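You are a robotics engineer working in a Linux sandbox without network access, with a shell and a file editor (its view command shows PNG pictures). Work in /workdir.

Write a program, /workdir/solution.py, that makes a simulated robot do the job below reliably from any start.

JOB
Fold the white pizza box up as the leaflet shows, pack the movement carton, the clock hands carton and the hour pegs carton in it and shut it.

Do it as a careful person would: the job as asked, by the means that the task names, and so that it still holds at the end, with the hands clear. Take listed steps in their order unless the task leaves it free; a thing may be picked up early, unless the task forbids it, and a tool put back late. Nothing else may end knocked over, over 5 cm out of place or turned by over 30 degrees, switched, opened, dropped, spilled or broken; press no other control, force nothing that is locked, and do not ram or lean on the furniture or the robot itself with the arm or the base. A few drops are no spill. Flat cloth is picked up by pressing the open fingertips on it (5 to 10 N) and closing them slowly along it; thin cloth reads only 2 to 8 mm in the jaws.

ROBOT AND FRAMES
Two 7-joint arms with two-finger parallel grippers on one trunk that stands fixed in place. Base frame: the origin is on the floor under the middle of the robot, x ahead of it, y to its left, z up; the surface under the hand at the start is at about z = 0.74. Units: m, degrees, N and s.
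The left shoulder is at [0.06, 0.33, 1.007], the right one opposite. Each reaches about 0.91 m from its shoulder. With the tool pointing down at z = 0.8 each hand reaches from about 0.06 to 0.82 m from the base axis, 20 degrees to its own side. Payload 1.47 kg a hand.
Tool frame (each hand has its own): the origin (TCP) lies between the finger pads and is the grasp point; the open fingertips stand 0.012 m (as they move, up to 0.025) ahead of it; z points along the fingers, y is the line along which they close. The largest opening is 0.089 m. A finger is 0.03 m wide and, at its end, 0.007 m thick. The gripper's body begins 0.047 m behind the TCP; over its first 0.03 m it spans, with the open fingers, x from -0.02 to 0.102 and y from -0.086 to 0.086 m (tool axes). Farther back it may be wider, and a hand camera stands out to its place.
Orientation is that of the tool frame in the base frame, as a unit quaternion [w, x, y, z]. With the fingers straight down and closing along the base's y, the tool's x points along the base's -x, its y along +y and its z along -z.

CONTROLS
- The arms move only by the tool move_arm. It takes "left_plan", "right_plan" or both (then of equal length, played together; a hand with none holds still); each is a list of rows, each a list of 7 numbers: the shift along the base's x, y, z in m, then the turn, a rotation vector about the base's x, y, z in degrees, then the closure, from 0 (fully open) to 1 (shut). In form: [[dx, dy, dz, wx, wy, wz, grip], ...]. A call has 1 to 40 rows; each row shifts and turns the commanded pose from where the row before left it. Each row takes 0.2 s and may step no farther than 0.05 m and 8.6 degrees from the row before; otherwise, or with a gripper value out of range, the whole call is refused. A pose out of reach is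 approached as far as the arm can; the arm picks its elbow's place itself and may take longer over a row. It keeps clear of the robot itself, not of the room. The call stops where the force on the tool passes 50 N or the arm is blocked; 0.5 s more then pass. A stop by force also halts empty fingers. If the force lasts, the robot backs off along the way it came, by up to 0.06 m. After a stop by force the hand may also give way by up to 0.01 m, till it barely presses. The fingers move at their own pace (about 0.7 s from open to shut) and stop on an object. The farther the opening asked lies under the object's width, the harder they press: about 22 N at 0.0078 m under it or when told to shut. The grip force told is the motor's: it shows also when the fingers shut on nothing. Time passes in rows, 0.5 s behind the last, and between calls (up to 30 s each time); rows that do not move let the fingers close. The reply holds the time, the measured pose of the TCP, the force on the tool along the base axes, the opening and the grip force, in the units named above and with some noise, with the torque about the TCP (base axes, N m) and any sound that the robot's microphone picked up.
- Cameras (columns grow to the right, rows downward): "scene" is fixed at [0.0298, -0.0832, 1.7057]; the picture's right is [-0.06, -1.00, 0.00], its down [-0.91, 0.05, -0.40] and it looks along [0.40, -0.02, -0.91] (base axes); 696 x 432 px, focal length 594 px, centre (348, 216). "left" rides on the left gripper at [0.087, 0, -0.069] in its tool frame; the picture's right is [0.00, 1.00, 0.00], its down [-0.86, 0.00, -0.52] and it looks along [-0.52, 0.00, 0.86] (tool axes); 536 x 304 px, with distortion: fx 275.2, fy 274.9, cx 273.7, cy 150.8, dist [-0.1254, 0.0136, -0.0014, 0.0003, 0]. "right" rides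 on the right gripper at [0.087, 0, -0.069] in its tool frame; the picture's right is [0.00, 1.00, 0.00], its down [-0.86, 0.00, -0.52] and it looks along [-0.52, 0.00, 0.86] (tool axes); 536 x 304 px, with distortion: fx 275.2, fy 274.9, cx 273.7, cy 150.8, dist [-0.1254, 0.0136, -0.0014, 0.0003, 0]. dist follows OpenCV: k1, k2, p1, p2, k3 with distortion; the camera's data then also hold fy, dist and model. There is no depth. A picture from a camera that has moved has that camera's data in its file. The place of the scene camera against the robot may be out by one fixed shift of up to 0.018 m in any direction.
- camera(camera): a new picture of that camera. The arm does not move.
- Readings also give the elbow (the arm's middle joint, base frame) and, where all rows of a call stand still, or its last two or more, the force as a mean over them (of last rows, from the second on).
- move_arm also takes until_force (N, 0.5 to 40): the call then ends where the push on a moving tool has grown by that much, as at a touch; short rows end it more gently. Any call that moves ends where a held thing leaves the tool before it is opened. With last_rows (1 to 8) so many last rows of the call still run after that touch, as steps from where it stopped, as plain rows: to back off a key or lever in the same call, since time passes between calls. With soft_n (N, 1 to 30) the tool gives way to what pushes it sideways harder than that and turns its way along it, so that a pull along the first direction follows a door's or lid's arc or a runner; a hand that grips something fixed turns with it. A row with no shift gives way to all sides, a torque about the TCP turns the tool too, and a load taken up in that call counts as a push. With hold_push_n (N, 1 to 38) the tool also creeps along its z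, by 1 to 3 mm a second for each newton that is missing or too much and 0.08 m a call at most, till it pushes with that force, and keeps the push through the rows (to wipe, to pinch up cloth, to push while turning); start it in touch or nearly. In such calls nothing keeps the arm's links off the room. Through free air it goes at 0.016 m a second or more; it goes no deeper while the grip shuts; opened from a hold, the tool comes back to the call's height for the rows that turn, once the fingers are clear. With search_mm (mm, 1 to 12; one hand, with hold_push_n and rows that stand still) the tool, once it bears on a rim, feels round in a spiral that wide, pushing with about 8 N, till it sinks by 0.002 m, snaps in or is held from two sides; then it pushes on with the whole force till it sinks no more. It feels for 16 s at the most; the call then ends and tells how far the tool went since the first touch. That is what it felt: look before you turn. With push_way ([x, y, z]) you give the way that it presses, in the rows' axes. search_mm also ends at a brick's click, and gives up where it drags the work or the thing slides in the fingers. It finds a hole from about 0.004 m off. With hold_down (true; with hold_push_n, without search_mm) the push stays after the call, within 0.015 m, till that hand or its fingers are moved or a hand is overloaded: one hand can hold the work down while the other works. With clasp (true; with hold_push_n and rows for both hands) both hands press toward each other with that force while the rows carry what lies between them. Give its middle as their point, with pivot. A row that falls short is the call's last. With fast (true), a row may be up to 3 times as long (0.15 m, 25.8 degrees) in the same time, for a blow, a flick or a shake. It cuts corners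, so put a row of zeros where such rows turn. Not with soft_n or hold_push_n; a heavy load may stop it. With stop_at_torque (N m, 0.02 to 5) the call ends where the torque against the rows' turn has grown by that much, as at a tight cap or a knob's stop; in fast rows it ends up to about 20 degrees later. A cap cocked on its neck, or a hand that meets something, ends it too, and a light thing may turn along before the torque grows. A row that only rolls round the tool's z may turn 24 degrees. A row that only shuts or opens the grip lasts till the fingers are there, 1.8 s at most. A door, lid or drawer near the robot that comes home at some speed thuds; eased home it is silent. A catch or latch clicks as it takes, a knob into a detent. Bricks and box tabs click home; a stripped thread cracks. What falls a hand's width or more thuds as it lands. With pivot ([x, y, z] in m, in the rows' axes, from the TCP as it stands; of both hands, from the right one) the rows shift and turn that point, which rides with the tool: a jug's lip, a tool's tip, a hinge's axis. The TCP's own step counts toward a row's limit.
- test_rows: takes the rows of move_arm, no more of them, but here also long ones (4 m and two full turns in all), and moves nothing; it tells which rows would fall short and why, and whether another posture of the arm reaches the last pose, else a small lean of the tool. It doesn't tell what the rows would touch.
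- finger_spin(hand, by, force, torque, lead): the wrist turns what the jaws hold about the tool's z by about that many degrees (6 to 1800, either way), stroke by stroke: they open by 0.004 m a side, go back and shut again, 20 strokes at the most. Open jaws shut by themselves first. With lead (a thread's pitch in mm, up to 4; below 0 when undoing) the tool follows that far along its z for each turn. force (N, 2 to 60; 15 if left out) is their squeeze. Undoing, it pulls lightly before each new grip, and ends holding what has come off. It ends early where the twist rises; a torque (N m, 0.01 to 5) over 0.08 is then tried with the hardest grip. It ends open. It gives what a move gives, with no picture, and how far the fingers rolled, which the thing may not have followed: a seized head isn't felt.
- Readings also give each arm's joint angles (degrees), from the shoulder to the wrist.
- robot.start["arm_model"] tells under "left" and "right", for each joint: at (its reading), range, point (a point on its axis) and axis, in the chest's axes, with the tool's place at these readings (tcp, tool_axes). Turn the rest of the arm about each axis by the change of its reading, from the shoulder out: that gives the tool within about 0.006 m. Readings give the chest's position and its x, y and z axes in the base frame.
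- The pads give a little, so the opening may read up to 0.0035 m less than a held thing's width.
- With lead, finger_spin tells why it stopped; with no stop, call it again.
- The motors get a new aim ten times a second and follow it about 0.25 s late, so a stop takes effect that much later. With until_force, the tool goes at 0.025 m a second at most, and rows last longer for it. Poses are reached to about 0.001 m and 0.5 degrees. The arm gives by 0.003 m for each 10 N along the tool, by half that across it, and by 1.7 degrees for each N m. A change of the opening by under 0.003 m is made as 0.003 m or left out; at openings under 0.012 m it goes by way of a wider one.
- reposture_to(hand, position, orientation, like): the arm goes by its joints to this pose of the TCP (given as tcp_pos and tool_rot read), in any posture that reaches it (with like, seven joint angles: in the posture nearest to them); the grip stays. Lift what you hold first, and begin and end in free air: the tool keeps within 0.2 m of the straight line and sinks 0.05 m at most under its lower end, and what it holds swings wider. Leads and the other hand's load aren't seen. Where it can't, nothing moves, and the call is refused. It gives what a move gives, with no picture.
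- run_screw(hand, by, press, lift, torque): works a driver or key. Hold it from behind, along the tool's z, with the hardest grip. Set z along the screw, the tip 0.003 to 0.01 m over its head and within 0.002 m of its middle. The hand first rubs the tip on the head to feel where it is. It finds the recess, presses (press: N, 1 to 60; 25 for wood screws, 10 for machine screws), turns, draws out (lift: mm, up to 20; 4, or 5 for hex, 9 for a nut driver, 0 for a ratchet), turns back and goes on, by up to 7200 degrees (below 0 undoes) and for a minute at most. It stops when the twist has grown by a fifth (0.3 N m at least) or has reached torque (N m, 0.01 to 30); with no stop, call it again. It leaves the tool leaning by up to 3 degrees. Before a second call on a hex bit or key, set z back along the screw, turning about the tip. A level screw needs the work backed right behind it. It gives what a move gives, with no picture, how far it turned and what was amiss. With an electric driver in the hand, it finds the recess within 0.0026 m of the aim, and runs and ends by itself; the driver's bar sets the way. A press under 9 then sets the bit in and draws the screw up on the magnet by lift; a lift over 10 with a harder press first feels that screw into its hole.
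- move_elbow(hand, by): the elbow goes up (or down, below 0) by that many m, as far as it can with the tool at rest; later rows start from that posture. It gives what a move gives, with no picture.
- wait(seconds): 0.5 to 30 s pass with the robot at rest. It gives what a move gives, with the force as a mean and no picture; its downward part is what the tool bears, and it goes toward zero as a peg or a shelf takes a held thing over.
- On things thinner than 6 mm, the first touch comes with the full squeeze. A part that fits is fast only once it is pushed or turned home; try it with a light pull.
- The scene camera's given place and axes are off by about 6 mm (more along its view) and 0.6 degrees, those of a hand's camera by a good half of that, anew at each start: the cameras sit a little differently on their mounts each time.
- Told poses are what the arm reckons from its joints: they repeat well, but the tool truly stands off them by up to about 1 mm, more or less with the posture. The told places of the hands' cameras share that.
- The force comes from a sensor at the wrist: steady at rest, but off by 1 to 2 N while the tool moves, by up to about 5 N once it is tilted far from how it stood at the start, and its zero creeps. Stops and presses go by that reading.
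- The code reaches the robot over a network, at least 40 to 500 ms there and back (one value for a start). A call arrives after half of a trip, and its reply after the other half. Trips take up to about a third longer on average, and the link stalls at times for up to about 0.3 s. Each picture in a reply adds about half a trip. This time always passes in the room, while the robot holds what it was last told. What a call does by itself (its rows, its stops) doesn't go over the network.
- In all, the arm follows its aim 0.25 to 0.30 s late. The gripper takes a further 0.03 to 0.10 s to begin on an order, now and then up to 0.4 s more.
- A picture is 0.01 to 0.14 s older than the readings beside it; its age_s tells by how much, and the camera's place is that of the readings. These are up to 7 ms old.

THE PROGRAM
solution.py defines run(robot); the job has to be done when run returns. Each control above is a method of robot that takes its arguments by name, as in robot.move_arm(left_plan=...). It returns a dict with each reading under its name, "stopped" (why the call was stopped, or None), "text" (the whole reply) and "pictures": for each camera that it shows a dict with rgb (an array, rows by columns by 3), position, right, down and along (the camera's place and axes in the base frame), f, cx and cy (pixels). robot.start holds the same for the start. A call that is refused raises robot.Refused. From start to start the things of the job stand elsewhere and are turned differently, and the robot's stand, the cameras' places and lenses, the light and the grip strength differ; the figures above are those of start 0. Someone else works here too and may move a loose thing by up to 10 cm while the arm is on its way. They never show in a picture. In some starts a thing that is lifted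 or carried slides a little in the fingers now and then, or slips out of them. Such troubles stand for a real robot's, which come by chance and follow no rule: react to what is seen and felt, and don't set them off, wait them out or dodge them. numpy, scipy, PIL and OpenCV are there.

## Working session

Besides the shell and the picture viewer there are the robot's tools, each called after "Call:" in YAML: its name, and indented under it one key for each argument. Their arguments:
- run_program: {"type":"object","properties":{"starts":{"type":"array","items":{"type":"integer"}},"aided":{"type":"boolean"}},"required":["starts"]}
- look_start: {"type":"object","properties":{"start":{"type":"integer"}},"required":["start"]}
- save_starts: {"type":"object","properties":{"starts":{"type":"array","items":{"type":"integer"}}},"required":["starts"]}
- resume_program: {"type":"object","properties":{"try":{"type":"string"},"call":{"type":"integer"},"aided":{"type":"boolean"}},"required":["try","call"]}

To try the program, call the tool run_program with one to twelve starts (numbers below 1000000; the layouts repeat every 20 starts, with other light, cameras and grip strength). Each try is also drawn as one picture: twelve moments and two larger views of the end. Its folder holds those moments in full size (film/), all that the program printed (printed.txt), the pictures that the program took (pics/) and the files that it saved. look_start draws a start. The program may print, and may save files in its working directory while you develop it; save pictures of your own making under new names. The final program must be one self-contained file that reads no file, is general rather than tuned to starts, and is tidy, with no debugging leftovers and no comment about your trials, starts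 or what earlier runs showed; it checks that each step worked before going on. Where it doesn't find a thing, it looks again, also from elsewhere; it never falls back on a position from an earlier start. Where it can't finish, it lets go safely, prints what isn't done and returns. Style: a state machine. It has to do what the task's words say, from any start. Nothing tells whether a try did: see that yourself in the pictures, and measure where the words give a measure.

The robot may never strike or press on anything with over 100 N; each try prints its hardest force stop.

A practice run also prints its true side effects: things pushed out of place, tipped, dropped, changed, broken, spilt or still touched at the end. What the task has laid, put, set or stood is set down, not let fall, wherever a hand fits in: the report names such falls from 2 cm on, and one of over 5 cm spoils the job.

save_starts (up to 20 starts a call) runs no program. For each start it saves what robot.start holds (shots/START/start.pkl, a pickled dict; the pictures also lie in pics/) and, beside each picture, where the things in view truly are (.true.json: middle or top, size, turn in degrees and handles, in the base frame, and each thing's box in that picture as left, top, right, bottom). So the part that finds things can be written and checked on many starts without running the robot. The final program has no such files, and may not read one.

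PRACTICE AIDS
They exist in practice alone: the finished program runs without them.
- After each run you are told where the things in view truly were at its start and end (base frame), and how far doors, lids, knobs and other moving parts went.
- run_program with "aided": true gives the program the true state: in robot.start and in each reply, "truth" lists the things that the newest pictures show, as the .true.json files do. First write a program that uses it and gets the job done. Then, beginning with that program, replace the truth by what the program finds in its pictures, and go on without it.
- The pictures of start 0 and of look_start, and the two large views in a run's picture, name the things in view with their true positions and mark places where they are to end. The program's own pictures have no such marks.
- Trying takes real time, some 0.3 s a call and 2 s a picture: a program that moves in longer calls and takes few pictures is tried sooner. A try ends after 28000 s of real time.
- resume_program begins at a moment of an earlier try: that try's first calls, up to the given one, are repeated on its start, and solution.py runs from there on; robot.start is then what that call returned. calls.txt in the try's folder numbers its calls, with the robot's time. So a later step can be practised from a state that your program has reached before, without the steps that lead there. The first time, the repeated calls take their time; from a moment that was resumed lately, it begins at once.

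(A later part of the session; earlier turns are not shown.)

```bash
cd /workdir; ls; ls dev; wc -l dev/*.py; cat dev/lib.py
```

```text
dev
pics
runs
shots
solution.py
start0
v
base.py
comp.py
e1.py
e2.py
e3.py
e4.py
geo0.py
last.sh
lib.py
mk.sh
ops.py
poses.json
rect.py
top.py
   12 dev/base.py
   19 dev/comp.py
   17 dev/e1.py
    9 dev/e2.py
   10 dev/e3.py
    2 dev/e4.py
   27 dev/geo0.py
  195 dev/lib.py
  141 dev/ops.py
   34 dev/rect.py
   16 dev/top.py
  482 total
import numpy as np, cv2, math, time, re
from scipy.spatial.transform import Rotation as Rot
np.set_printoptions(precision=1, suppress=True, linewidth=200)
X,Y,Z=np.eye(3)
_LOG=[]
def print(*a):
    if not _LOG: _LOG.append(open('log.txt','w'))
    _LOG[0].write(' '.join(str(x) for x in a)+'\n'); _LOG[0].flush()
def q2R(q): return Rot.from_quat([q[1], q[2], q[3], q[0]]).as_matrix()
def R2q(R):
    q = Rot.from_matrix(R).as_quat(); return [float(q[3]), float(q[0]), float(q[1]), float(q[2])]
def unit(a): a=np.asarray(a,float); return a/np.linalg.norm(a)
def rot(axis, deg): return Rot.from_rotvec(unit(axis) * math.radians(deg)).as_matrix()
def rv(R): return np.degrees(Rot.from_matrix(R).as_rotvec())
def frame(z,x):
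    z=unit(z); x=unit(np.asarray(x,float)-z*np.dot(x,z)); return np.column_stack([x,np.cross(z,x),z])
DOWN = np.diag([-1.0, 1.0, -1.0])
def tipz(w):
    y=w/2+0.026-0.035
    return 0.059098+math.sqrt(0.055**2-y*y)+0.061-0.15
def V(*a): return np.array(a,float)
def rodr(a,th):
    K=np.array([[0,-a[2],a[1]],[a[2],0,-a[0]],[-a[1],a[0],0]]); return np.eye(3)+math.sin(th)*K+(1-math.cos(th))*K@K
class Kin:
    def __init__(s,m,chest):
        s.at=np.radians(m['at']); s.lim=np.radians(m['range']); s.pt=np.array(m['point'])+chest
        s.ax=np.array([unit(a) for a in m['axis']]); s.tcp=np.array(m['tcp'])+chest
        A=np.array(m['tool_axes']).T; u,_,vt=np.linalg.svd(A); s.Rt=u@vt
    def fk(s,q):
        R=np.eye(3); t=np.zeros(3); P=[];A=[]
        for i in range(7):
            P.append(R@s.pt[i]+t); A.append(R@s.ax[i])
            Q=rodr(s.ax[i],q[i]-s.at[i]); t=R@(s.pt[i]-Q@s.pt[i])+t; R=R@Q
        return R@s.tcp+t,R@s.Rt,np.array(P),np.array(A)
    def ik(s,p,R,q,n=60,pull=0.3):
        q=np.array(q,float)
        for it in range(n):
            p0,R0,P,A=s.fk(q)
            e=np.r_[p-p0,0.3*np.radians(rv(R@R0.T))]
            J=np.vstack([np.cross(A,p0-P).T,0.3*A.T])
            Ji=J.T@np.linalg.inv(J@J.T+1e-4*np.eye(6))
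            pref=np.zeros(7); pref[2]=-q[2]*pull*(it<n-8)
            dq=Ji@e+(np.eye(7)-Ji@J)@pref
            q+=dq*min(1,0.3/(np.abs(dq).max()+1e-9))
        q[6]=(q[6]+np.pi)%(2*np.pi)-np.pi
        return q,np.linalg.norm(e)
    def solve(s,p,R):
        d=p-s.pt[0]; q=np.radians([s.ax[0][2]*np.degrees(np.arctan2(d[1],d[0])),0,0,0,0,0,0])
        q[1:]=np.radians([10,0,70,0,60,0])
        q[6]=np.radians(rv(R@s.fk(q)[1].T)@s.fk(q)[3][6])
        return s.ik(p,R,q)
class Stop(Exception): pass
class Rig:
    strict=True
    def __init__(s,robot):
        s.robot=robot; s.r=robot.start; s.n=0
        s.p={};s.R={};s.g={}
        s.kin={h:Kin(robot.start['arm_model'][h],np.array(robot.start['chest position'])) for h in ('left','right')}
        for h in ('left','right'):
            s.sync(h); s.g[h]=float(np.clip(1-s.r[h+'_width']/0.0888,0,1))
        s.T={}; s.note()
        s.o=None
    def note(s):
        for t in s.r.get('truth',[]) or []: s.T[t['name'].replace('white pizza box ','')]=t
    def set_box(s,x,y,yaw): s.o=V(x,y,0.74); s.B=rot(Z,yaw)
    def box_truth(s):
        s.r=s.robot.camera(camera='scene'); s.n+=1; s.note()
        b=s.T['white pizza box']; yaw=b['yaw']+180
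        now={t['name'].replace('white pizza box ',''):t for t in s.r['truth']}
        for n,sg in (('back wall',-1),('front wall',1)):
            pass
        s.set_box(b['centre'][0],b['centre'][1],yaw)
    def sync(s,h):
        s.p[h]=np.array(s.r[h+'_tcp_pos']); s.R[h]=q2R(s.r[h+'_tool_rot'])
        f=np.array(s.r[h+'_force'])
        if np.linalg.norm(f)>1.6: s.p[h]=s.p[h]-s.C(h)@f
    def C(s,h):
        p,R,P,A=s.kin[h].fk(np.radians(s.r[h+'_joint angles'])); J=np.cross(A,p+R[:,2]*0.02-P).T
        return 1.05*(J@np.diag(1/V(1500,1500,1000,1000,1000,800,800))@J.T+R@np.diag([.15e-3,.15e-3,.3e-3])@R.T)
    def give(s,h,f):
        """box mm that the tool gives under the box-frame force f"""
        return s.B.T@s.C(h)@s.B@f*1000
    def W(s,pb): return s.o+s.B@(np.asarray(pb,float)/1000)
    def toB(s,p): return (np.asarray(p)-s.o)@s.B*1000
    def pose(s,pb,Rb,g,pt=None):
        """tool point pt (mm; z from the fingertips) at pb (box mm)"""
        R=s.B@Rb; off=V(0,0,tipz(0.0888*(1-g)))
        if pt is not None: off=off+np.asarray(pt,float)/1000
        return (s.W(pb)-R@off,R,g)
    def tip(s,h,pt=(0,0,0)):
        R=q2R(s.r[h+'_tool_rot'])
        return s.toB(np.array(s.r[h+'_tcp_pos'])+R@(V(0,0,tipz(s.r[h+'_width']))+V(*pt)/1000))
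    def force(s,h): return np.array(s.r[h+'_force'])@s.B
    def rows(s,h,poses,step,turn):
        p,R=s.p[h],s.R[h]; out=[]
        for (p1,R1,g) in poses:
            d=p1-p; w=rv(R1@R.T)
            n=int(max(1,np.ceil(max(np.linalg.norm(d)/step,np.linalg.norm(w)/turn)-1e-6)))
            out+=[[*map(float,d/n),*map(float,w/n),float(g)] for _ in range(n)]
            p,R=p1,R1
        return out
    def go(s,left=None,right=None,step=0.04,turn=8,tag='',**kw):
        plan={}
        for h,ps in (('left',left),('right',right)):
            if ps is None: continue
            if isinstance(ps,tuple): ps=[ps]
            plan[h]=(s.rows(h,ps,step,turn),ps[-1])
        n=max(len(v[0]) for v in plan.values())
        for h,(rows,last) in plan.items(): rows+=[[0,0,0,0,0,0,rows[-1][6]]]*(n-len(rows))
        i=0
        while i<n:
            s.r=s.robot.move_arm(**{h+'_plan':v[0][i:i+40] for h,v in plan.items()},**kw); s.n+=1
            if s.r['stopped'] and 'left the tool' in s.r['stopped']:
                s.log(tag+' (left)',plan)
                i+=int(re.search(r'row (\d+)',s.r['stopped']).group(1)); s.r['stopped']=None; continue
            if s.r['stopped']: break
            i+=40
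        for h,(rows,last) in plan.items():
            s.g[h]=last[2]
            s.p[h],s.R[h]=last[0],last[1]
        s.note()
        s.log(tag,plan)
        for h in plan: s.sync(h)
        for k in s.r:
            if 'out of reach' in k and s.strict: raise Stop(k+' '+str(s.r[k]))
        if s.r['stopped'] and 'as was asked' not in s.r['stopped'] and s.strict: raise Stop(s.r['stopped'])
        return s.r['stopped']
    def log(s,tag,hands=('left','right')):
        t=f"[{s.n}] {s.r['time']:.1f} {tag}"
        for h in hands:
            e=(np.array(s.r[h+'_tcp_pos'])-s.p[h])@s.B*1000
            t+=f" | {h[0]} tip{s.tip(h)} err{e} rot{np.linalg.norm(rv(q2R(s.r[h+'_tool_rot'])@s.R[h].T)):.1f} F{s.force(h)} w{s.r[h+'_width']*1000:.1f}"
        if s.r['stopped']: t+=' STOP '+(str(s.r['stopped'])[:130] if 'as was asked' not in s.r['stopped'] else 'touch')
        for k in s.r:
            if 'sound' in k or 'heard' in k or 'reach' in k: t+=f'\n      !! {k}={s.r[k]}'
        print(t)
        with open('joints.txt','a') as f: f.write(repr((tag,s.r['left_joint angles'],s.r['right_joint angles'],[str(s.r[k]) for k in s.r if 'out of reach' in k],s.r['stopped']))+'\n')
    def rel(s,h,d,g=None,**kw):
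        return s.go(**{h:(s.p[h]+s.B@V(*d)/1000,s.R[h],s.g[h] if g is None else g)},**kw)
    def look(s,cam='scene',tag=''):
        s.r={**s.r,**s.robot.camera(camera=cam)}; s.n+=1; s.note()
        now={t['name'].replace('white pizza box ',''):t for t in s.r.get('truth',[])}
        b=now.get('white pizza box')
        print(f"[{s.n}] look {cam} {tag}", (b['centre'],b['yaw'],b['tilt']) if b else None, {''.join(w[0] for w in k.split()) if k!='lid' else k:t['now'] for k,t in now.items() if 'now' in t and abs(t['now'])>0.5})
        return s.r['pictures'][cam]
    def wait(s,t=0.5,tag='wait',hands=('left','right')):
        s.r=s.robot.wait(seconds=t); s.n+=1; s.log(tag,hands)
    def swing(s,h,pose):
        """poses that lead to pose, rolling the way that the wrist allows"""
        p1,R1,g=pose; p0,R0=s.p[h],s.R[h]
        q1,e=s.kin[h].solve(p1,R1); q0=np.radians(s.r[h+'_joint angles'])
        k=s.kin[h]; sg=np.sign(k.ax[6]@k.Rt[:,2])
        want=np.degrees(q1[6]-q0[6])*sg
        ax=np.cross(R0[:,2],R1[:,2]); an=math.degrees(math.atan2(np.linalg.norm(ax),R0[:,2]@R1[:,2]))
        ax=ax if an>1e-3 else X
        D=(rot(ax,an)@R0).T@R1; tw=math.degrees(math.atan2(D[1,0],D[0,0]))
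        tw+=360*round((want-tw)/360)
        n=int(max(1,np.ceil(max(np.linalg.norm(p1-p0)/0.045,math.hypot(an,tw)/8))))
        if e>0.001: print('   swing',h,'q',np.degrees(q1),round(e,4),'twist',round(tw))
        return [(p0+(p1-p0)*i/n,rot(ax,an*i/n)@R0@rot(Z,tw*i/n),g) for i in range(1,n+1)]
    def fly(s,left=None,right=None,**kw):
        st=s.go(left=left and s.swing('left',left),right=right and s.swing('right',right),step=0.05,turn=8.5,**kw)
        return st
    def still(s,h,n): return [(s.p[h],s.R[h],s.g[h])]*n
    def way(s,d): return list(map(float,s.B@unit(d)))
    def hold(s,h,F,n=3): s.go(**{h:s.still(h,n)},hold_push_n=F,hold_down=True,push_way=[0,0,-1],tag='hold')
    def off(s,h,d,**kw):
        s.rel(h,d,**kw); s.sync(h)
    def retruth(s,cam='scene'):
        s.look(cam); now={t['name'].replace('white pizza box ',''):t for t in s.r['truth']}
        M={'white pizza box':(0,0),'back wall':(0,-91.6),'front wall':(0,91.5),'left side':(96.5,0),'right side':(-96.5,0)}
        A=np.array([M[k] for k in M if k in now])/1000; Bp=np.array([(now[k].get('pivot') or now[k]['centre'])[:2] for k in M if k in now])
        a,b=A-A.mean(0),Bp-Bp.mean(0)
        yaw=math.degrees(math.atan2((a[:,0]*b[:,1]-a[:,1]*b[:,0]).sum(),(a*b).sum()))
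        o=Bp.mean(0)-rot(Z,yaw)[:2,:2]@A.mean(0); s.set_box(o[0],o[1],yaw); print('   box',(o*1000).round(1),round(yaw,2))
    def about(s,h,pt,Rb,d=(0,0,0),n=1):
        """n poses that turn the commanded pose by Rb (box axes) about tool point pt and shift it by d"""
        p,R=s.p[h],s.R[h]; off=V(0,0,tipz(0.0888*(1-s.g[h])))+V(*pt)/1000; c=p+R@off; w=s.B@rv(Rb); out=[]
        for i in range(1,n+1):
            Q=Rot.from_rotvec(np.radians(w*i/n)).as_matrix()@R
            out.append((c+s.B@V(*d)/1000*i/n-Q@off,Q,s.g[h]))
        return out

    def ang(s,*names,cams=('scene','left','right')):
        got={}
        for c in cams:
            s.r={**s.r,**s.robot.camera(camera=c)}; s.n+=1
            for t in s.r['truth']:
                if 'now' in t: got[t['name'].replace('white pizza box ','')]=t['now']
            if all(n in got for n in names): break
        print('   angles',{''.join(w[0] for w in k.split()) if k!='lid' else k:v for k,v in got.items() if abs(v)>0.5})
        return [got.get(n) for n in names]
def run(robot):
    try: main(robot)
    except Stop as e: print('STOPPED',e)
```

```bash
cd /workdir; cat dev/ops.py; cat dev/e3.py; cat dev/mk.sh; cat dev/last.sh; ls runs
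```

```text
def drag(g,h,goal,camera,at=(0,0),F=10):
    """drag the blank so that its frame comes to goal (x,y,yaw); tool x along camera (box axes)"""
    R=frame(-Z,camera)
    g.fly(**{h:g.pose((*at,40),R,0)})
    g.go(**{h:g.pose((*at,8),R,0)})
    g.rel(h,(0,0,-15),until_force=3,step=0.003,tag='touch')
    g.go(**{h:g.still(h,2)},hold_push_n=F,tag='press')
    z=g.p[h][2]; g.set_box(*goal); p,Rw,_=g.pose((*at,3),R,0); p[2]=z
    g.go(**{h:(p,Rw,0)},hold_push_n=F,step=0.012,turn=4,tag='drag')
def lean_frame(way,deg,cam):
    return rot(np.cross(Z,way),deg)@frame(-Z,cam)
def hold_on(g,h,at,R,push=V(0,0,0),F=30,fly=True,z=3):
    if fly: g.fly(**{h:g.pose((*at,75),R,1)})
    g.go(**{h:g.pose((*at,z+12),R,1)})
    g.rel(h,(0,0,-20),until_force=3,step=0.004,tag='touch')
    f=push+Z*F; way=-unit(g.give(h,f))
    g.go(**{h:g.still(h,4)},hold_push_n=float(-f@way),hold_down=True,push_way=g.way(way),tag='hold')
def scoop_frame(e,cam,phi,twist=0,roll=0):
    b=np.cross(Z,e)
    return rot(Z,twist)@rot(e,roll)@rot(b,phi)@frame(-Z,cam)
def follow(g,h,path,**kw):
    """play the nominal path as steps from wherever the hand is aimed now"""
    g.p[h],g.R[h]=path[0][0],path[0][1]
    return g.go(**{h:path[1:]},**kw)

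def scoop(g,h,H,e,L,cam,lean=20,F=7,l0=5):
    """raise the flap with hinge point H, outward way e and length L to 36 degrees; gives the hinge as felt"""
    gr=0.3; w=88.8*(1-gr)/2; b=np.cross(Z,e)
    s=np.sign(frame(-Z,cam)[:,1]@e); k=np.sign(cam@b)
    A=(15*k,s*w,0); B=(-15*k,s*w,0)
    R=scoop_frame(e,cam,l0,8)
    g.fly(**{h:g.pose(H+e*(L+6)+Z*25,R,gr,A)})
    g.go(**{h:g.pose(H+e*(L+4)+Z*4,R,gr,A)})
    g.rel(h,(0,0,-15),until_force=2,step=0.002,tag='touch table')
    kw=dict(hold_push_n=F,push_way=g.way(-e))
    sink=max(0,g.give(h,e*F+Z*0.5)[2]); print('   sink',round(sink,2))
    g.go(**{h:g.about(h,A,np.eye(3),-Z*sink,2)+g.about(h,A,np.eye(3),-Z*sink,1)*2},tag='press',**kw)
    g.go(**{h:g.about(h,B,rot(e,11),(0,0,0.5),6)},tag='roll',**kw)
    g.go(**{h:g.about(h,A,rot(Z,-12),(0,0,0),4)},tag='twist',**kw)
    def corner(t):
        a=math.radians(t); return H+e*(L*math.cos(a)+1.5*math.sin(a))+Z*(1.5+L*math.sin(a)-1.5*math.cos(a))
    t0=math.degrees(5.1/L)
    def at(t):
        phi=np.interp(t,(t0,30),(l0,lean)); f=np.interp(t,(t0,30),(1,0)); d=np.interp(t,(t0,36),(4.5,6))
        R=scoop_frame(e,cam,phi,-4*f,11*f)
        return g.pose(corner(t)+R[:,2]*d,R,gr,B)
    follow(g,h,[at(t) for t in np.linspace(t0,36,11)],tag='up',**kw)
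    tip=g.tip(h,(0,s*w,0)); want=corner(36)+scoop_frame(e,cam,lean)[:,2]*6
    print('   felt offset',tip-want)
    if g.force(h)@e<2: raise Stop('flap lost')
    return H+e*((tip-want)@e)+b*((tip-H)@b)
def arc_pose(g,H,e,L,cam,t,lean,gr,h=None):
    """outer pad's tip bears on the flap at t degrees"""
    w=88.8*(1-gr)/2; s=np.sign(frame(-Z,cam)[:,1]@e); a=math.radians(t)
    d=e*math.cos(a)+Z*math.sin(a); n=Z*math.cos(a)-e*math.sin(a)
    R=scoop_frame(e,cam,lean); P=H+Z*1.5-n*1.5
    if h: P=P+g.give(h,n*np.interp(t,(36,125),(6,4.5)))
    k=np.interp(t,(36,90-lean),(6,11))
    tip=P+d*L+R[:,2]*k if t<90-lean else P+d*(L-11)
    return g.pose(tip,R,gr,(0,s*w,0)),tip
def arc(g,h,H,e,L,cam,t0,top,lean=20,g0=0.3):
    ts=np.linspace(t0,top,int((top-t0)/8)+2)[1:]
    gr=lambda t: float(np.interp(t,(70,115),(g0,0.7)))
    g.go(**{h:[arc_pose(g,H,e,L,cam,t,lean,gr(t),h)[0] for t in ts]},tag=f'arc {top}')
    s=np.sign(frame(-Z,cam)[:,1]@e); tip=g.tip(h,(0,s*g.r[h+'_width']*500,0))-H-Z*1.5
    t=math.degrees(math.atan2(tip[2],tip@e)+math.asin(1.5/math.hypot(tip[2],tip@e)))
    print('   reckoned angle',round(t,1)); return t
def fold(g,h,name,H,e,L,cam,top,hold=4,lean=12):
    H=scoop(g,h,H,e,L,cam,lean=lean)
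    arc(g,h,H,e,L,cam,36,top,lean); g.wait(hold,hands=[h]); g.ang(name)
    g.off(h,e*15+Z*45); return g.ang(name)[0]
def carry(g,h,H,e,cam,t,goal,r=20):
    R=scoop_frame(e,cam,90-t)
    P=lambda r,gr,lift=0: g.pose(H+Z*(1.5+lift)-R[:,2]*r,R,gr)
    g.fly(**{h:P(75,0.6)}); g.go(**{h:P(r,0.6)},step=0.02); g.go(**{h:P(r,1)},tag='pinch')
    up=P(r,1,2); g.set_box(*goal)
    g.go(**{h:[up,P(r,1,2),P(r,1,0.5)]},step=0.015,turn=4,tag='carry')
    g.go(**{h:P(r,0.6,0.5)},tag='open'); g.go(**{h:P(80,0.6)})
def ear(g,h,su,sv,side,cam,top=155,hold=3,lean=None):
    R=frame(-Z,cam) if lean is None else lean_frame(*lean,cam)
    H=V(su*(96.5+25*math.cos(math.radians(side))),sv*88,0)
    def at(t,z=20):
        a=math.radians(t); d=sv*Y*math.cos(a)-su*X*math.sin(a); n=-su*X*math.cos(a)-sv*Y*math.sin(a)
        k=15*abs(n@R[:,0])+7*abs(n@R[:,1])
        return g.pose(H+38*d-(k+1.5)*n+Z*z,R,1)
    g.fly(**{h:at(-22,80)}); g.go(**{h:at(-22)},step=0.03)
    g.go(**{h:[at(t) for t in np.linspace(-10,top,14)]},tag='ear'); g.wait(hold,hands=[h])
    name=('left' if su>0 else 'right')+(' front' if sv>0 else ' back')+' ear'
    g.ang(name,cams=['scene'])
    g.go(**{h:[at(t) for t in np.linspace(top,95,5)]+[at(95,80)]},tag='back'); g.ang(name,cams=['scene'])
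def chain(t1,t2,t3,rho,out=1.5):
    """point on the inner wall's outer face"""
    a1,a2,a3=np.radians([t1,t1+t2,t1+t2+t3]); D=lambda a:V(0,math.cos(a),math.sin(a))
    return V(0,91.5,1.5)+49*D(a1)+7.1*D(a2)+rho*D(a3)+out*D(a3-np.pi/2)
def knee_pose(g,cam,t1,k,lam,gr,over,twist=0,roll=0,x=0,u=0):
    """outer pad on the inner wall: front wall at t1, fold k"""
    k3=min(k/2,12); ab=t1+k; R=scoop_frame(Y,cam,lam,twist,roll); s=np.sign(R[:,1]@Y)
    c=chain(t1,k-k3,k3,45)+R[:,2]*over if ab<90-lam else chain(t1,k-k3,k3,45-over)
    return g.pose(c+X*u,R,gr,(x,s*44.4*(1-gr),0))
def wall_pose(g,cam,t1,lam,gr,over,u=0):
    """outer pad on the front wall's top fold"""
    R=scoop_frame(Y,cam,lam); s=np.sign(R[:,1]@Y); a=math.radians(t1)
    d=V(0,math.cos(a),math.sin(a)); P=V(u,91.5,1.5)+1.5*V(0,d[2],-d[1])
    c=P+49*d+R[:,2]*over if t1<90-lam else P+(49-over)*d
    return g.pose(c,R,gr,(0,s*44.4*(1-gr),0))
def roll_pose(g,cam,al,lam,t1=92,rho=34,u=0):
    R=scoop_frame(Y,cam,lam); s=np.sign(R[:,1]@Y); k=al-t1; k2=min(k-10,90)
    i=chain(t1,k2,k-k2,rho)+X*u; w=(92-i[1])/math.cos(math.radians(lam)); gr=1-w/88.8
    return g.pose(i,R,gr,(0,-s*w/2,0))
def press_pose(g,H,e,L,cam,t,lam=0,over=10):
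    """closed fingers bear on the flap's outer face at t degrees"""
    R=scoop_frame(e,cam,lam); s=np.sign(R[:,1]@e); a=math.radians(t)
    d=e*math.cos(a)+Z*math.sin(a); n=Z*math.cos(a)-e*math.sin(a); P=H+Z*1.5-n*1.5
    c=P+d*L+R[:,2]*over if t<90-lam else P+d*(L-over)
    return g.pose(c,R,1,(0,-s*7,0))
def reckon(g,h,H,e,cam,lam=0):
    s=np.sign(scoop_frame(e,cam,lam)[:,1]@e); c=g.tip(h,(0,-s*7,0))-H-Z*1.5
    return math.degrees(math.atan2(c[2],c@e)+math.asin(1.5/math.hypot(c[2],c@e)))%360
def press(g,h,H,e,L,cam,t0,goal,hold=4,over=8,first=135,Fmax=30,approach=True):
    R=frame(-Z,cam); P=lambda t: press_pose(g,H,e,L,cam,t,0,over)
    if approach:
        p0=P(t0); g.fly(**{h:(p0[0]+Z*0.045,R,1)}); g.go(**{h:p0})
        g.go(**{h:[P(t) for t in np.linspace(t0,first,9)[1:]]},tag=f'press {first}')
    for i in range(7):
        t=reckon(g,h,H,e,cam); print('   reckoned',round(t,1))
        if t>goal-1.5 or g.force(h)[2]>Fmax: break
        p=np.array(g.r[h+'_tcp_pos']); want=P(min(goal+1,t+9))[0]
        g.go(**{h:(want+(g.p[h]-p),R,1)},step=0.003,tag='more')
    a=math.radians(t); n=Z*math.cos(a)-e*math.sin(a); f=-g.force(h)@n
    if f>7: g.go(**{h:(np.array(g.r[h+'_tcp_pos'])+g.B@g.give(h,n*7)/1000,R,1)},tag='ease')
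    g.wait(hold,hands=[h]); print('   reckoned',round(reckon(g,h,H,e,cam),1))
    g.go(**{h:[P(a) for a in np.linspace(t,70,6)[1:]]+[(P(70)[0]+Z*0.045,R,1)]})
def ear(g,h,su,sv,side,cam,top=155,hold=3,z=8,t0=-45):
    R=frame(-Z,cam); H=V(su*(96.5+z*math.cos(math.radians(side))),sv*88,0)
    def at(t,z=z):
        a=math.radians(t); d=sv*Y*math.cos(a)-su*X*math.sin(a); n=-su*X*math.cos(a)-sv*Y*math.sin(a)
        k=15*abs(n@R[:,0])+7*abs(n@R[:,1])
        return g.pose(H+36*d-(k+1.5)*n+Z*z,R,1)
    g.fly(**{h:at(t0,75)}); g.go(**{h:at(t0)},step=0.03)
    g.go(**{h:[at(t) for t in np.linspace(t0,top,15)[1:]]},tag='ear'); g.wait(hold,hands=[h])
    g.go(**{h:[at(t) for t in np.linspace(top,70,5)[1:]]+[at(70,75)]},tag='back')
def main(robot):
    g=Rig(robot); g.retruth(); h='left'; cam=Y; H=V(-96.5,0,0); e=-X
    P=lambda t: press_pose(g,H,e,49.1,cam,t,0,8)
    A=lambda: g.ang('right side',cams=['left'])
    def release(t):
        g.go(left=[P(a) for a in np.linspace(t,70,10)[1:]]); A()
    A(); g.wait(4,hands=[h]); A(); release(150)
    g.go(left=[P(a) for a in np.linspace(70,137,10)[1:]]); A(); g.wait(4,hands=[h]); A(); release(137)
    g.go(left=[P(a) for a in np.linspace(70,160,10)[1:]]); A(); g.wait(4,hands=[h]); A(); release(150)
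    g.go(left=[P(a) for a in np.linspace(70,166,10)[1:]]); A(); g.wait(4,hands=[h]); A(); release(150)
#!/bin/bash
cd /workdir; cat dev/lib.py "$@" > solution.py
#!/bin/bash
cd /workdir; d=$(ls -d runs/* | tail -1); echo $d; date; cat $(find $d -name log.txt) | cut -c1-${1:-220}
002_start0
003_start0
004_start0
005_start0
006_start0
007_start0
008_start0
009_start0
010_start0
011_start0
012_start0
013_start0
014_start0
015_start0
016_start0
017_start0
018_start0
019_start0
020_start0
021_start0
022_start0
023_start0
024_start0
025_start0
026_start0
027_start0
028_start0
029_start0
030_start0
031_start0
032_start0
033_start0
034_start0
035_start0
036_start0
037_start0
038_start0
039_start0
040_start0
```

```bash
cd /workdir; for r in 033 035 039; do echo "== $r"; ls runs/${r}_start0; sed -n '/^def main/,$p' runs/${r}_start0/solution.py; done; cat $(find runs/035_start0 -name log.txt) | cut -c1-200
```

```text
== 033
calls.txt
film
film.png
joints.txt
log.txt
pics
printed.txt
solution.py
def main(robot):
    g=Rig(robot); g.retruth(); h='left'; cam=X; gr=0.3
    N=('front wall','wall top','inner wall')
    k=np.sign(cam@np.cross(Z,Y))
    def P(t1,kn,lam,over,f=0): return knee_pose(g,cam,t1,kn,lam,gr,over,-4*f,11*f,-15*k)
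    path=[P(np.interp(f,(0,1),(11,1)),np.interp(f,(0,1),(14,6)),np.interp(f,(0,1),(5,8)),np.interp(f,(0,1),(6,4.5)),f) for f in np.linspace(1,0,7)]
    follow(g,h,path,hold_push_n=7,push_way=g.way(-Y),tag='up'); g.ang(*N)
    T=np.array([(11,14,5,6),(16,25,2,6),(20,37,0,6),(23,50,-3,7),(32,65,-3,10),(42,80,0,12),(33,100,0,12),(25,120,0,12),(20,140,0,12)],float)
    du=g.tip(h)[0]-g.toB(P(*T[0])[0])[0]
    for a,b in zip(T,T[1:]):
        g.go(left=[knee_pose(g,cam,*(a+(b-a)*f)[:3],gr,(a+(b-a)*f)[3]) for f in (0.33,0.67,1)],tag=str(b)); g.ang(*N)
    g.wait(3); g.ang(*N)
    g.go(left=[knee_pose(g,cam,20,kn,0,gr,12) for kn in (125,110,95,80,65,50)],tag='back'); g.ang(*N)
== 035
calls.txt
film
film.png
joints.txt
log.txt
pics
printed.txt
solution.py
def main(robot):
    g=Rig(robot); g.retruth(); h='left'; cam=X; gr=0.3
    N=('front wall','wall top','inner wall')
    T=np.array([(32,65,-3,10),(55,55,0,12),(88,48,0,12)],float)
    for a,b in zip(T,T[1:]):
        g.go(left=[knee_pose(g,cam,*(a+(b-a)*f)[:3],gr,(a+(b-a)*f)[3]) for f in (0.25,0.5,0.75,1)],tag=str(b)); g.ang(*N)
    g.wait(2)
    g.go(left=[knee_pose(g,cam,t,k,0,gr,12) for t,k in ((75,40),(60,30),(45,22))]); g.off(h,(0,20,40)); g.ang(*N)
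    def at(t1,k,rho,lam=0):
        R=scoop_frame(Y,cam,lam); s=np.sign(R[:,1]@Y)
        ab=t1+k; k2=min(k-10,90); c=chain(t1,k2,k-k2,rho) if ab>90 else chain(t1,k2,k-k2,45)-Z*(45-rho)
        f=np.interp(ab+lam,(176,184),(7,-7))
        return g.pose(c,R,1,(0,-s*7,0)) if f>0 else g.pose(chain(t1,k2,k-k2,rho-14),R,1,(0,s*7,0))
    R=frame(-Z,cam)
    g.go(left=g.pose((0,170,130),R,1))
    g.go(left=g.pose((0,170,65),R,1))
    g.go(left=[at(t,np.interp(t,(40,80),(25,42)),36) for t in np.linspace(42,90,8)],tag='up'); g.ang(*N)
    for k0,k1 in ((42,65),(65,85),(85,105),(105,125),(125,145),(145,165),(165,180)):
        g.go(left=[at(90,k,np.interp(k,(100,150),(36,47)),np.interp(k,(110,170),(0,-12))) for k in np.linspace(k0,k1,5)[1:]],tag=f'knee {k1}'); g.ang(*N)
    g.look('left')
== 039
calls.txt
film
film.png
joints.txt
log.txt
pics
printed.txt
solution.py
def main(robot):
    g=Rig(robot); g.retruth()
    press(g,'right',V(96.5,0,0),X,49.1,-Y,60,152,approach=False); t,=g.ang('left side')
    ear(g,'right',1,-1,t,-Y); t,=g.ang('left side')
    g.off('left',(0,0,80)); g.fly(left=g.pose((-60,200,150),frame(-Z,-X),1))
    carry(g,'right',V(96.5,0,0),X,-Y,t,(0.42,-0.16,5)); g.fly(right=g.pose((100,-100,150),frame(-Z,-Y),1),left=g.pose((-100,200,150),frame(-Z,Y),1)); g.retruth()
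    hold_on(g,'right',(15,0),lean_frame(V(1,-0.7,0),25,V(0.7,1,0)),F=20)
    press(g,'left',V(-96.5,0,0),-X,49.1,Y,60,152); t,=g.ang('right side')
    ear(g,'left',-1,1,t,Y); t,=g.ang('right side')
    g.fly(left=g.pose((-50,220,150),frame(-Z,Y),1)); g.off('right',(0,0,80)); g.fly(right=g.pose((0,-200,150),frame(-Z,X),1),left=g.pose((0,200,150),frame(-Z,X),1))
    hold_on(g,'left',(0,50),lean_frame(Y,20,X),F=15)
    ear(g,'right',-1,-1,t,-Y); t,=g.ang('right side')
    g.fly(right=g.pose((0,-200,150),frame(-Z,X),1)); g.off('left',(0,0,80)); g.fly(left=g.pose((80,200,150),frame(-Z,Y),1))
    hold_on(g,'right',(0,-55),lean_frame(-Y,20,X),-3*Y)
    ear(g,'left',1,1,t,Y); g.retruth()
[1] look scene  ([0.376, -0.148, 0.741], -166.0, 0) {'iw': 13.4, 'wt': 60.1, 'fw': 24.5, 'lbe': 87.9, 'lfe': 89.0, 'rfe': 88.0, 'rbe': 3.3, 'ls': 71.9, 'rs': 73.2}
   box [ 376.2 -148.2] 14.0
[2] 184.3 [55. 55.  0. 12.] | l tip[ 0.1 77.3 80.8] err[ 0.  -0.3  0.5] rot0.3 F[0.8 1.9 1.4] w62.7
   angles {'iw': 9.9, 'wt': 58.8, 'lbe': 87.9, 'fw': 44.9, 'rfe': 88.0, 'lfe': 89.0, 'rbe': 3.3, 'ls': 71.9, 'rs': 73.2}
[4] 185.9 [88. 48.  0. 12.] | l tip[ 0.2 35.9 81.8] err[0.2 0.4 1.4] rot0.2 F[-0.7  1.2  2.7] w62.4
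   angles {'iw': 8.5, 'lbe': 87.9, 'wt': 55.1, 'fw': 76.3, 'rbe': 3.3, 'lfe': 89.0, 'rfe': 88.0, 'ls': 71.9, 'rs': 73.2}
[6] 188.6 wait | l tip[ 0.2 36.  81.8] err[-0.1  0.1  1.3] rot0.0 F[-0.9  0.6  2.8] w62.4 | r tip[  1.1 -55.4   3.2] err[ 7.2 -3.2 13.9] rot0.0 F[ 0.6 -3.5 29.6] w0.0
[7] 190.6  | l tip[  0.6 116.9  70.5] err[ 0.5 -1.  -0.3] rot0.3 F[-0.4 -0.   0.3] w61.9
[8] 191.6  | l tip[  0.6 137.8 110.7] err[0.1 0.9 0.2] rot0.1 F[-0.6 -0.3  0.2] w61.9
   angles {'iw': 1.4, 'lbe': 87.9, 'wt': 30.2, 'rbe': 3.3, 'fw': 39.7, 'ls': 71.9, 'rs': 73.2, 'lfe': 89.0, 'rfe': 88.0}
[10] 193.1  | l tip[ -0.1 170.  130.5] err[-0.1 -0.1  0.5] rot0.3 F[-0.4 -0.1 -0.1] w0.0
[11] 194.2  | l tip[  0.3 169.7  64.8] err[ 0.5 -0.3 -0.2] rot0.5 F[-0.2 -0.1  0.3] w0.0
[12] 196.4 up | l tip[-0.1 71.8 83.6] err[-0.2  0.1 -0.6] rot0.3 F[-0.3  1.4  1.4] w0.0
   angles {'iw': 4.6, 'wt': 42.8, 'lbe': 87.9, 'fw': 85.6, 'rfe': 94.0, 'lfe': 94.8, 'rbe': 3.3, 'ls': 71.9, 'rs': 73.2}
[14] 197.9 knee 65 | l tip[ 0.  60.  73.8] err[-0.1 -0.6  2.7] rot0.3 F[-0.8  0.1  3.9] w0.0
   angles {'iw': 8.1, 'wt': 52.9, 'fw': 89.6, 'lbe': 87.9, 'rfe': 105.3, 'lfe': 106.6, 'rbe': 3.3, 'ls': 73.3, 'rs': 74.7}
[16] 199.5 knee 85 | l tip[ 0.  52.4 62.2] err[ 0.  -3.4  5.3] rot0.3 F[-0.8 -2.5  8.1] w0.0
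   angles {'iw': 12.2, 'wt': 62.9, 'fw': 92.3, 'lbe': 87.9, 'rfe': 114.7, 'lfe': 117.0, 'rbe': 3.3, 'ls': 79.1, 'rs': 80.0}
[18] 201.1 knee 105 | l tip[-0.2 51.4 56.5] err[-0.1 -3.2 10.6] rot0.5 F[-3.8  1.6 18.9] w0.0
   angles {'iw': 17.4, 'wt': 66.0, 'fw': 92.8, 'lbe': 87.9, 'rfe': 117.6, 'lfe': 120.6, 'rbe': 3.3, 'ls': 83.1, 'rs': 83.4}
[20] 202.7 knee 125 | l tip[ 0.1 51.6 53.6] err[ 0.1 -2.6 18. ] rot0.4 F[-8.8 10.3 36.9] w0.0
   angles {'iw': 30.1, 'wt': 59.4, 'fw': 92.5, 'lbe': 87.9, 'rfe': 117.5, 'lfe': 120.5, 'rbe': 3.3, 'ls': 84.2, 'rs': 84.3}
[22] 204.1 knee 145 | l tip[ 0.7 50.8 54.3] err[ 0.7 -6.3 30. ] rot1.9 F[-1.2  1.2  3.9] w0.0 STOP stopped in row 4 (left hand): the force on the tool passed its limit at 55 N (the readings are from a
STOPPED stopped in row 4 (left hand): the force on the tool passed its limit at 55 N (the readings are from after the stop); the commanded pose is now the measured one
```

```bash
cd /workdir; cat $(find runs/033_start0 -name log.txt) | cut -c1-200;  sed -n '/^def main/,$p' runs/029_start0/solution.py; ls runs/039_start0/*
```

```text
[1] look scene  ([0.376, -0.148, 0.741], -166.0, 0) {'iw': 1.1, 'wt': 1.4, 'fw': 2.5, 'lbe': 87.9, 'lfe': 89.0, 'rfe': 88.0, 'rbe': 3.3, 'ls': 71.9, 'rs': 73.2}
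   box [ 376.2 -148.2] 14.0
[2] 177.3 up | l tip[  1.6 158.   24.2] err[16.6  0.9 -3.5] rot2.2 F[-0.1  6.4  0.7] w63.6
   angles {'iw': 6.1, 'wt': 6.8, 'fw': 9.3, 'lbe': 87.9, 'lfe': 89.0, 'rfe': 88.0, 'rbe': 3.3, 'ls': 71.9, 'rs': 73.2}
[4] 178.6 [16. 25.  2.  6.] | l tip[  0.7 151.3  41.7] err[ 0.6  2.8 -0.5] rot0.2 F[-0.3  4.1  0.2] w63.3
   angles {'iw': 9.0, 'wt': 10.2, 'fw': 16.9, 'lbe': 87.9, 'lfe': 89.0, 'rfe': 88.0, 'rbe': 3.3, 'ls': 71.9, 'rs': 73.2}
[6] 180.0 [20. 37.  0.  6.] | l tip[  0.4 140.3  54.7] err[0.4 3.  0. ] rot0.3 F[-0.   6.9  2.9] w64.1
   angles {'iw': 13.9, 'wt': 15.2, 'fw': 22.1, 'lbe': 87.9, 'lfe': 89.0, 'rfe': 88.0, 'rbe': 3.3, 'ls': 71.9, 'rs': 73.2}
[8] 181.3 [23. 50. -3.  7.] | l tip[  0.2 125.6  62.1] err[0.3 1.8 1. ] rot0.6 F[0.  4.3 2.6] w63.3
   angles {'iw': 14.2, 'wt': 35.2, 'fw': 21.5, 'lbe': 87.9, 'lfe': 89.0, 'rfe': 88.0, 'rbe': 3.3, 'ls': 71.9, 'rs': 73.2}
[10] 182.7 [32. 65. -3. 10.] | l tip[  0.5 101.1  67.6] err[ 0.5  1.2 -0.4] rot0.3 F[-0.7  3.2  1.2] w62.7
   angles {'iw': 13.5, 'wt': 60.0, 'fw': 24.5, 'lbe': 87.9, 'lfe': 89.0, 'rfe': 88.0, 'rbe': 3.3, 'ls': 71.9, 'rs': 73.2}
[12] 184.0 [42. 80.  0. 12.] | l tip[-0.1 79.4 70. ] err[-0.2  1.3  0.2] rot0.3 F[0.6 2.8 1. ] w62.7
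   angles {'iw': 12.2, 'wt': 75.8, 'lbe': 87.9, 'fw': 32.2, 'rfe': 88.0, 'lfe': 89.0, 'rbe': 3.3, 'ls': 71.9, 'rs': 73.2}
[14] 185.3 [ 33. 100.   0.  12.] | l tip[ 0.1 76.1 60.6] err[ 0.1 -0.3  1.1] rot0.1 F[-1.5  2.   1.6] w62.7
   angles {'iw': 11.3, 'fw': 24.5, 'wt': 92.7, 'lbe': 87.9, 'rfe': 88.0, 'lfe': 89.0, 'rbe': 3.3, 'ls': 71.9, 'rs': 73.2}
[16] 186.7 [ 25. 120.   0.  12.] | l tip[ 0.2 74.5 48. ] err[0.1 0.7 0.4] rot0.3 F[0.1 1.2 2.6] w62.4
   angles {'iw': 10.9, 'fw': 13.8, 'wt': 111.2, 'lbe': 87.9, 'rfe': 88.0, 'lfe': 89.0, 'rbe': 3.3, 'ls': 71.9, 'rs': 73.2}
[18] 188.1 [ 20. 140.   0.  12.] | l tip[-0.3 70.2 36.7] err[-0.3  0.2  1.9] rot0.3 F[-0.1  0.3  3.1] w62.4
   angles {'iw': 10.4, 'fw': 9.6, 'wt': 126.9, 'rfe': 88.0, 'lbe': 87.9, 'lfe': 89.0, 'rbe': 3.3, 'ls': 71.9, 'rs': 73.2}
[20] 191.7 wait | l tip[-0.3 70.1 36.6] err[ 0.3 -0.4  1.5] rot0.1 F[-0.  -0.1  3. ] w62.4 | r tip[  1.1 -55.4   3.2] err[ 7.3 -3.4 13.9] rot0.1 F[ 0.5 -3.6 29.5] w0.0
   angles {'iw': 9.4, 'fw': 9.6, 'wt': 128.1, 'rfe': 88.0, 'lbe': 87.9, 'lfe': 89.0, 'rbe': 3.3, 'ls': 71.9, 'rs': 73.2}
[22] 193.7 back | l tip[  0.2 126.1  54. ] err[ 0.1 -0.8 -0. ] rot0.3 F[-0.8 -0.1  0.4] w61.9
   angles {'iw': 1.5, 'wt': 72.5, 'fw': 12.6, 'lbe': 87.9, 'rfe': 88.0, 'lfe': 89.0, 'rbe': 3.3, 'ls': 71.9, 'rs': 73.2}
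def main(robot):
    g=Rig(robot); g.retruth()
    g.off('right',(0,0,15)); hold_on(g,'right',(0,-55),lean_frame(-Y,20,X),-3*Y,fly=False)
    g.fly(left=g.pose((0,180,130),frame(-Z,Y),0.3))
    H=scoop(g,'left',V(-15,91.5,0),Y,101.1,X,lean=12,l0=8)
    N=('front wall','wall top','inner wall')
    g.ang(*N)
    arc(g,'left',H,Y,99,X,36,65,12); g.ang(*N)
    arc(g,'left',H,Y,99,X,65,95,5); g.ang(*N)
    g.off('left',(0,25,25));g.off('left',(0,0,30)); g.ang(*N)
    R=frame(-Z,X); s=np.sign(R[:,1]@Y); gr=0.2; w=44.4*(1-gr)
    def at(t1,k,rho):
        c=chain(t1,k/2,k/2,rho); ab=t1+k
        return g.pose(c,R,gr,(0,-s*(w+np.interp(ab,(170,190),(7,0))),0))
    g.go(left=g.pose((0,160,130),R,gr,(0,-s*(w+7),0)))
    g.go(left=at(40,10,33))
    g.go(left=[at(t,np.interp(t,(60,100),(10,20)),33) for t in np.linspace(45,100,8)],tag='up'); g.ang(*N)
    for k0,k1 in ((20,45),(45,70),(70,95)):
        g.go(left=[at(100,k,33) for k in np.linspace(k0,k1,5)[1:]],tag=f'knee {k1}'); g.ang(*N)
runs/039_start0/calls.txt
runs/039_start0/film.png
runs/039_start0/joints.txt
runs/039_start0/log.txt
runs/039_start0/printed.txt
runs/039_start0/solution.py

runs/039_start0/film:
00_84s.png
01_92s.png
02_102s.png
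03_113s.png
04_132s.png
05_140s.png
06_157s.png
07_167s.png
08_178s.png
09_193s.png
10_216s.png
11_218s.png

runs/039_start0/pics:
084_scene.json
084_scene.png
090_scene.json
090_scene.png
097_scene.json
097_scene.png
109_scene.json
109_scene.png
126_scene.json
126_scene.png
133_scene.json
133_scene.png
148_scene.json
148_scene.png
163_scene.json
163_scene.png
```

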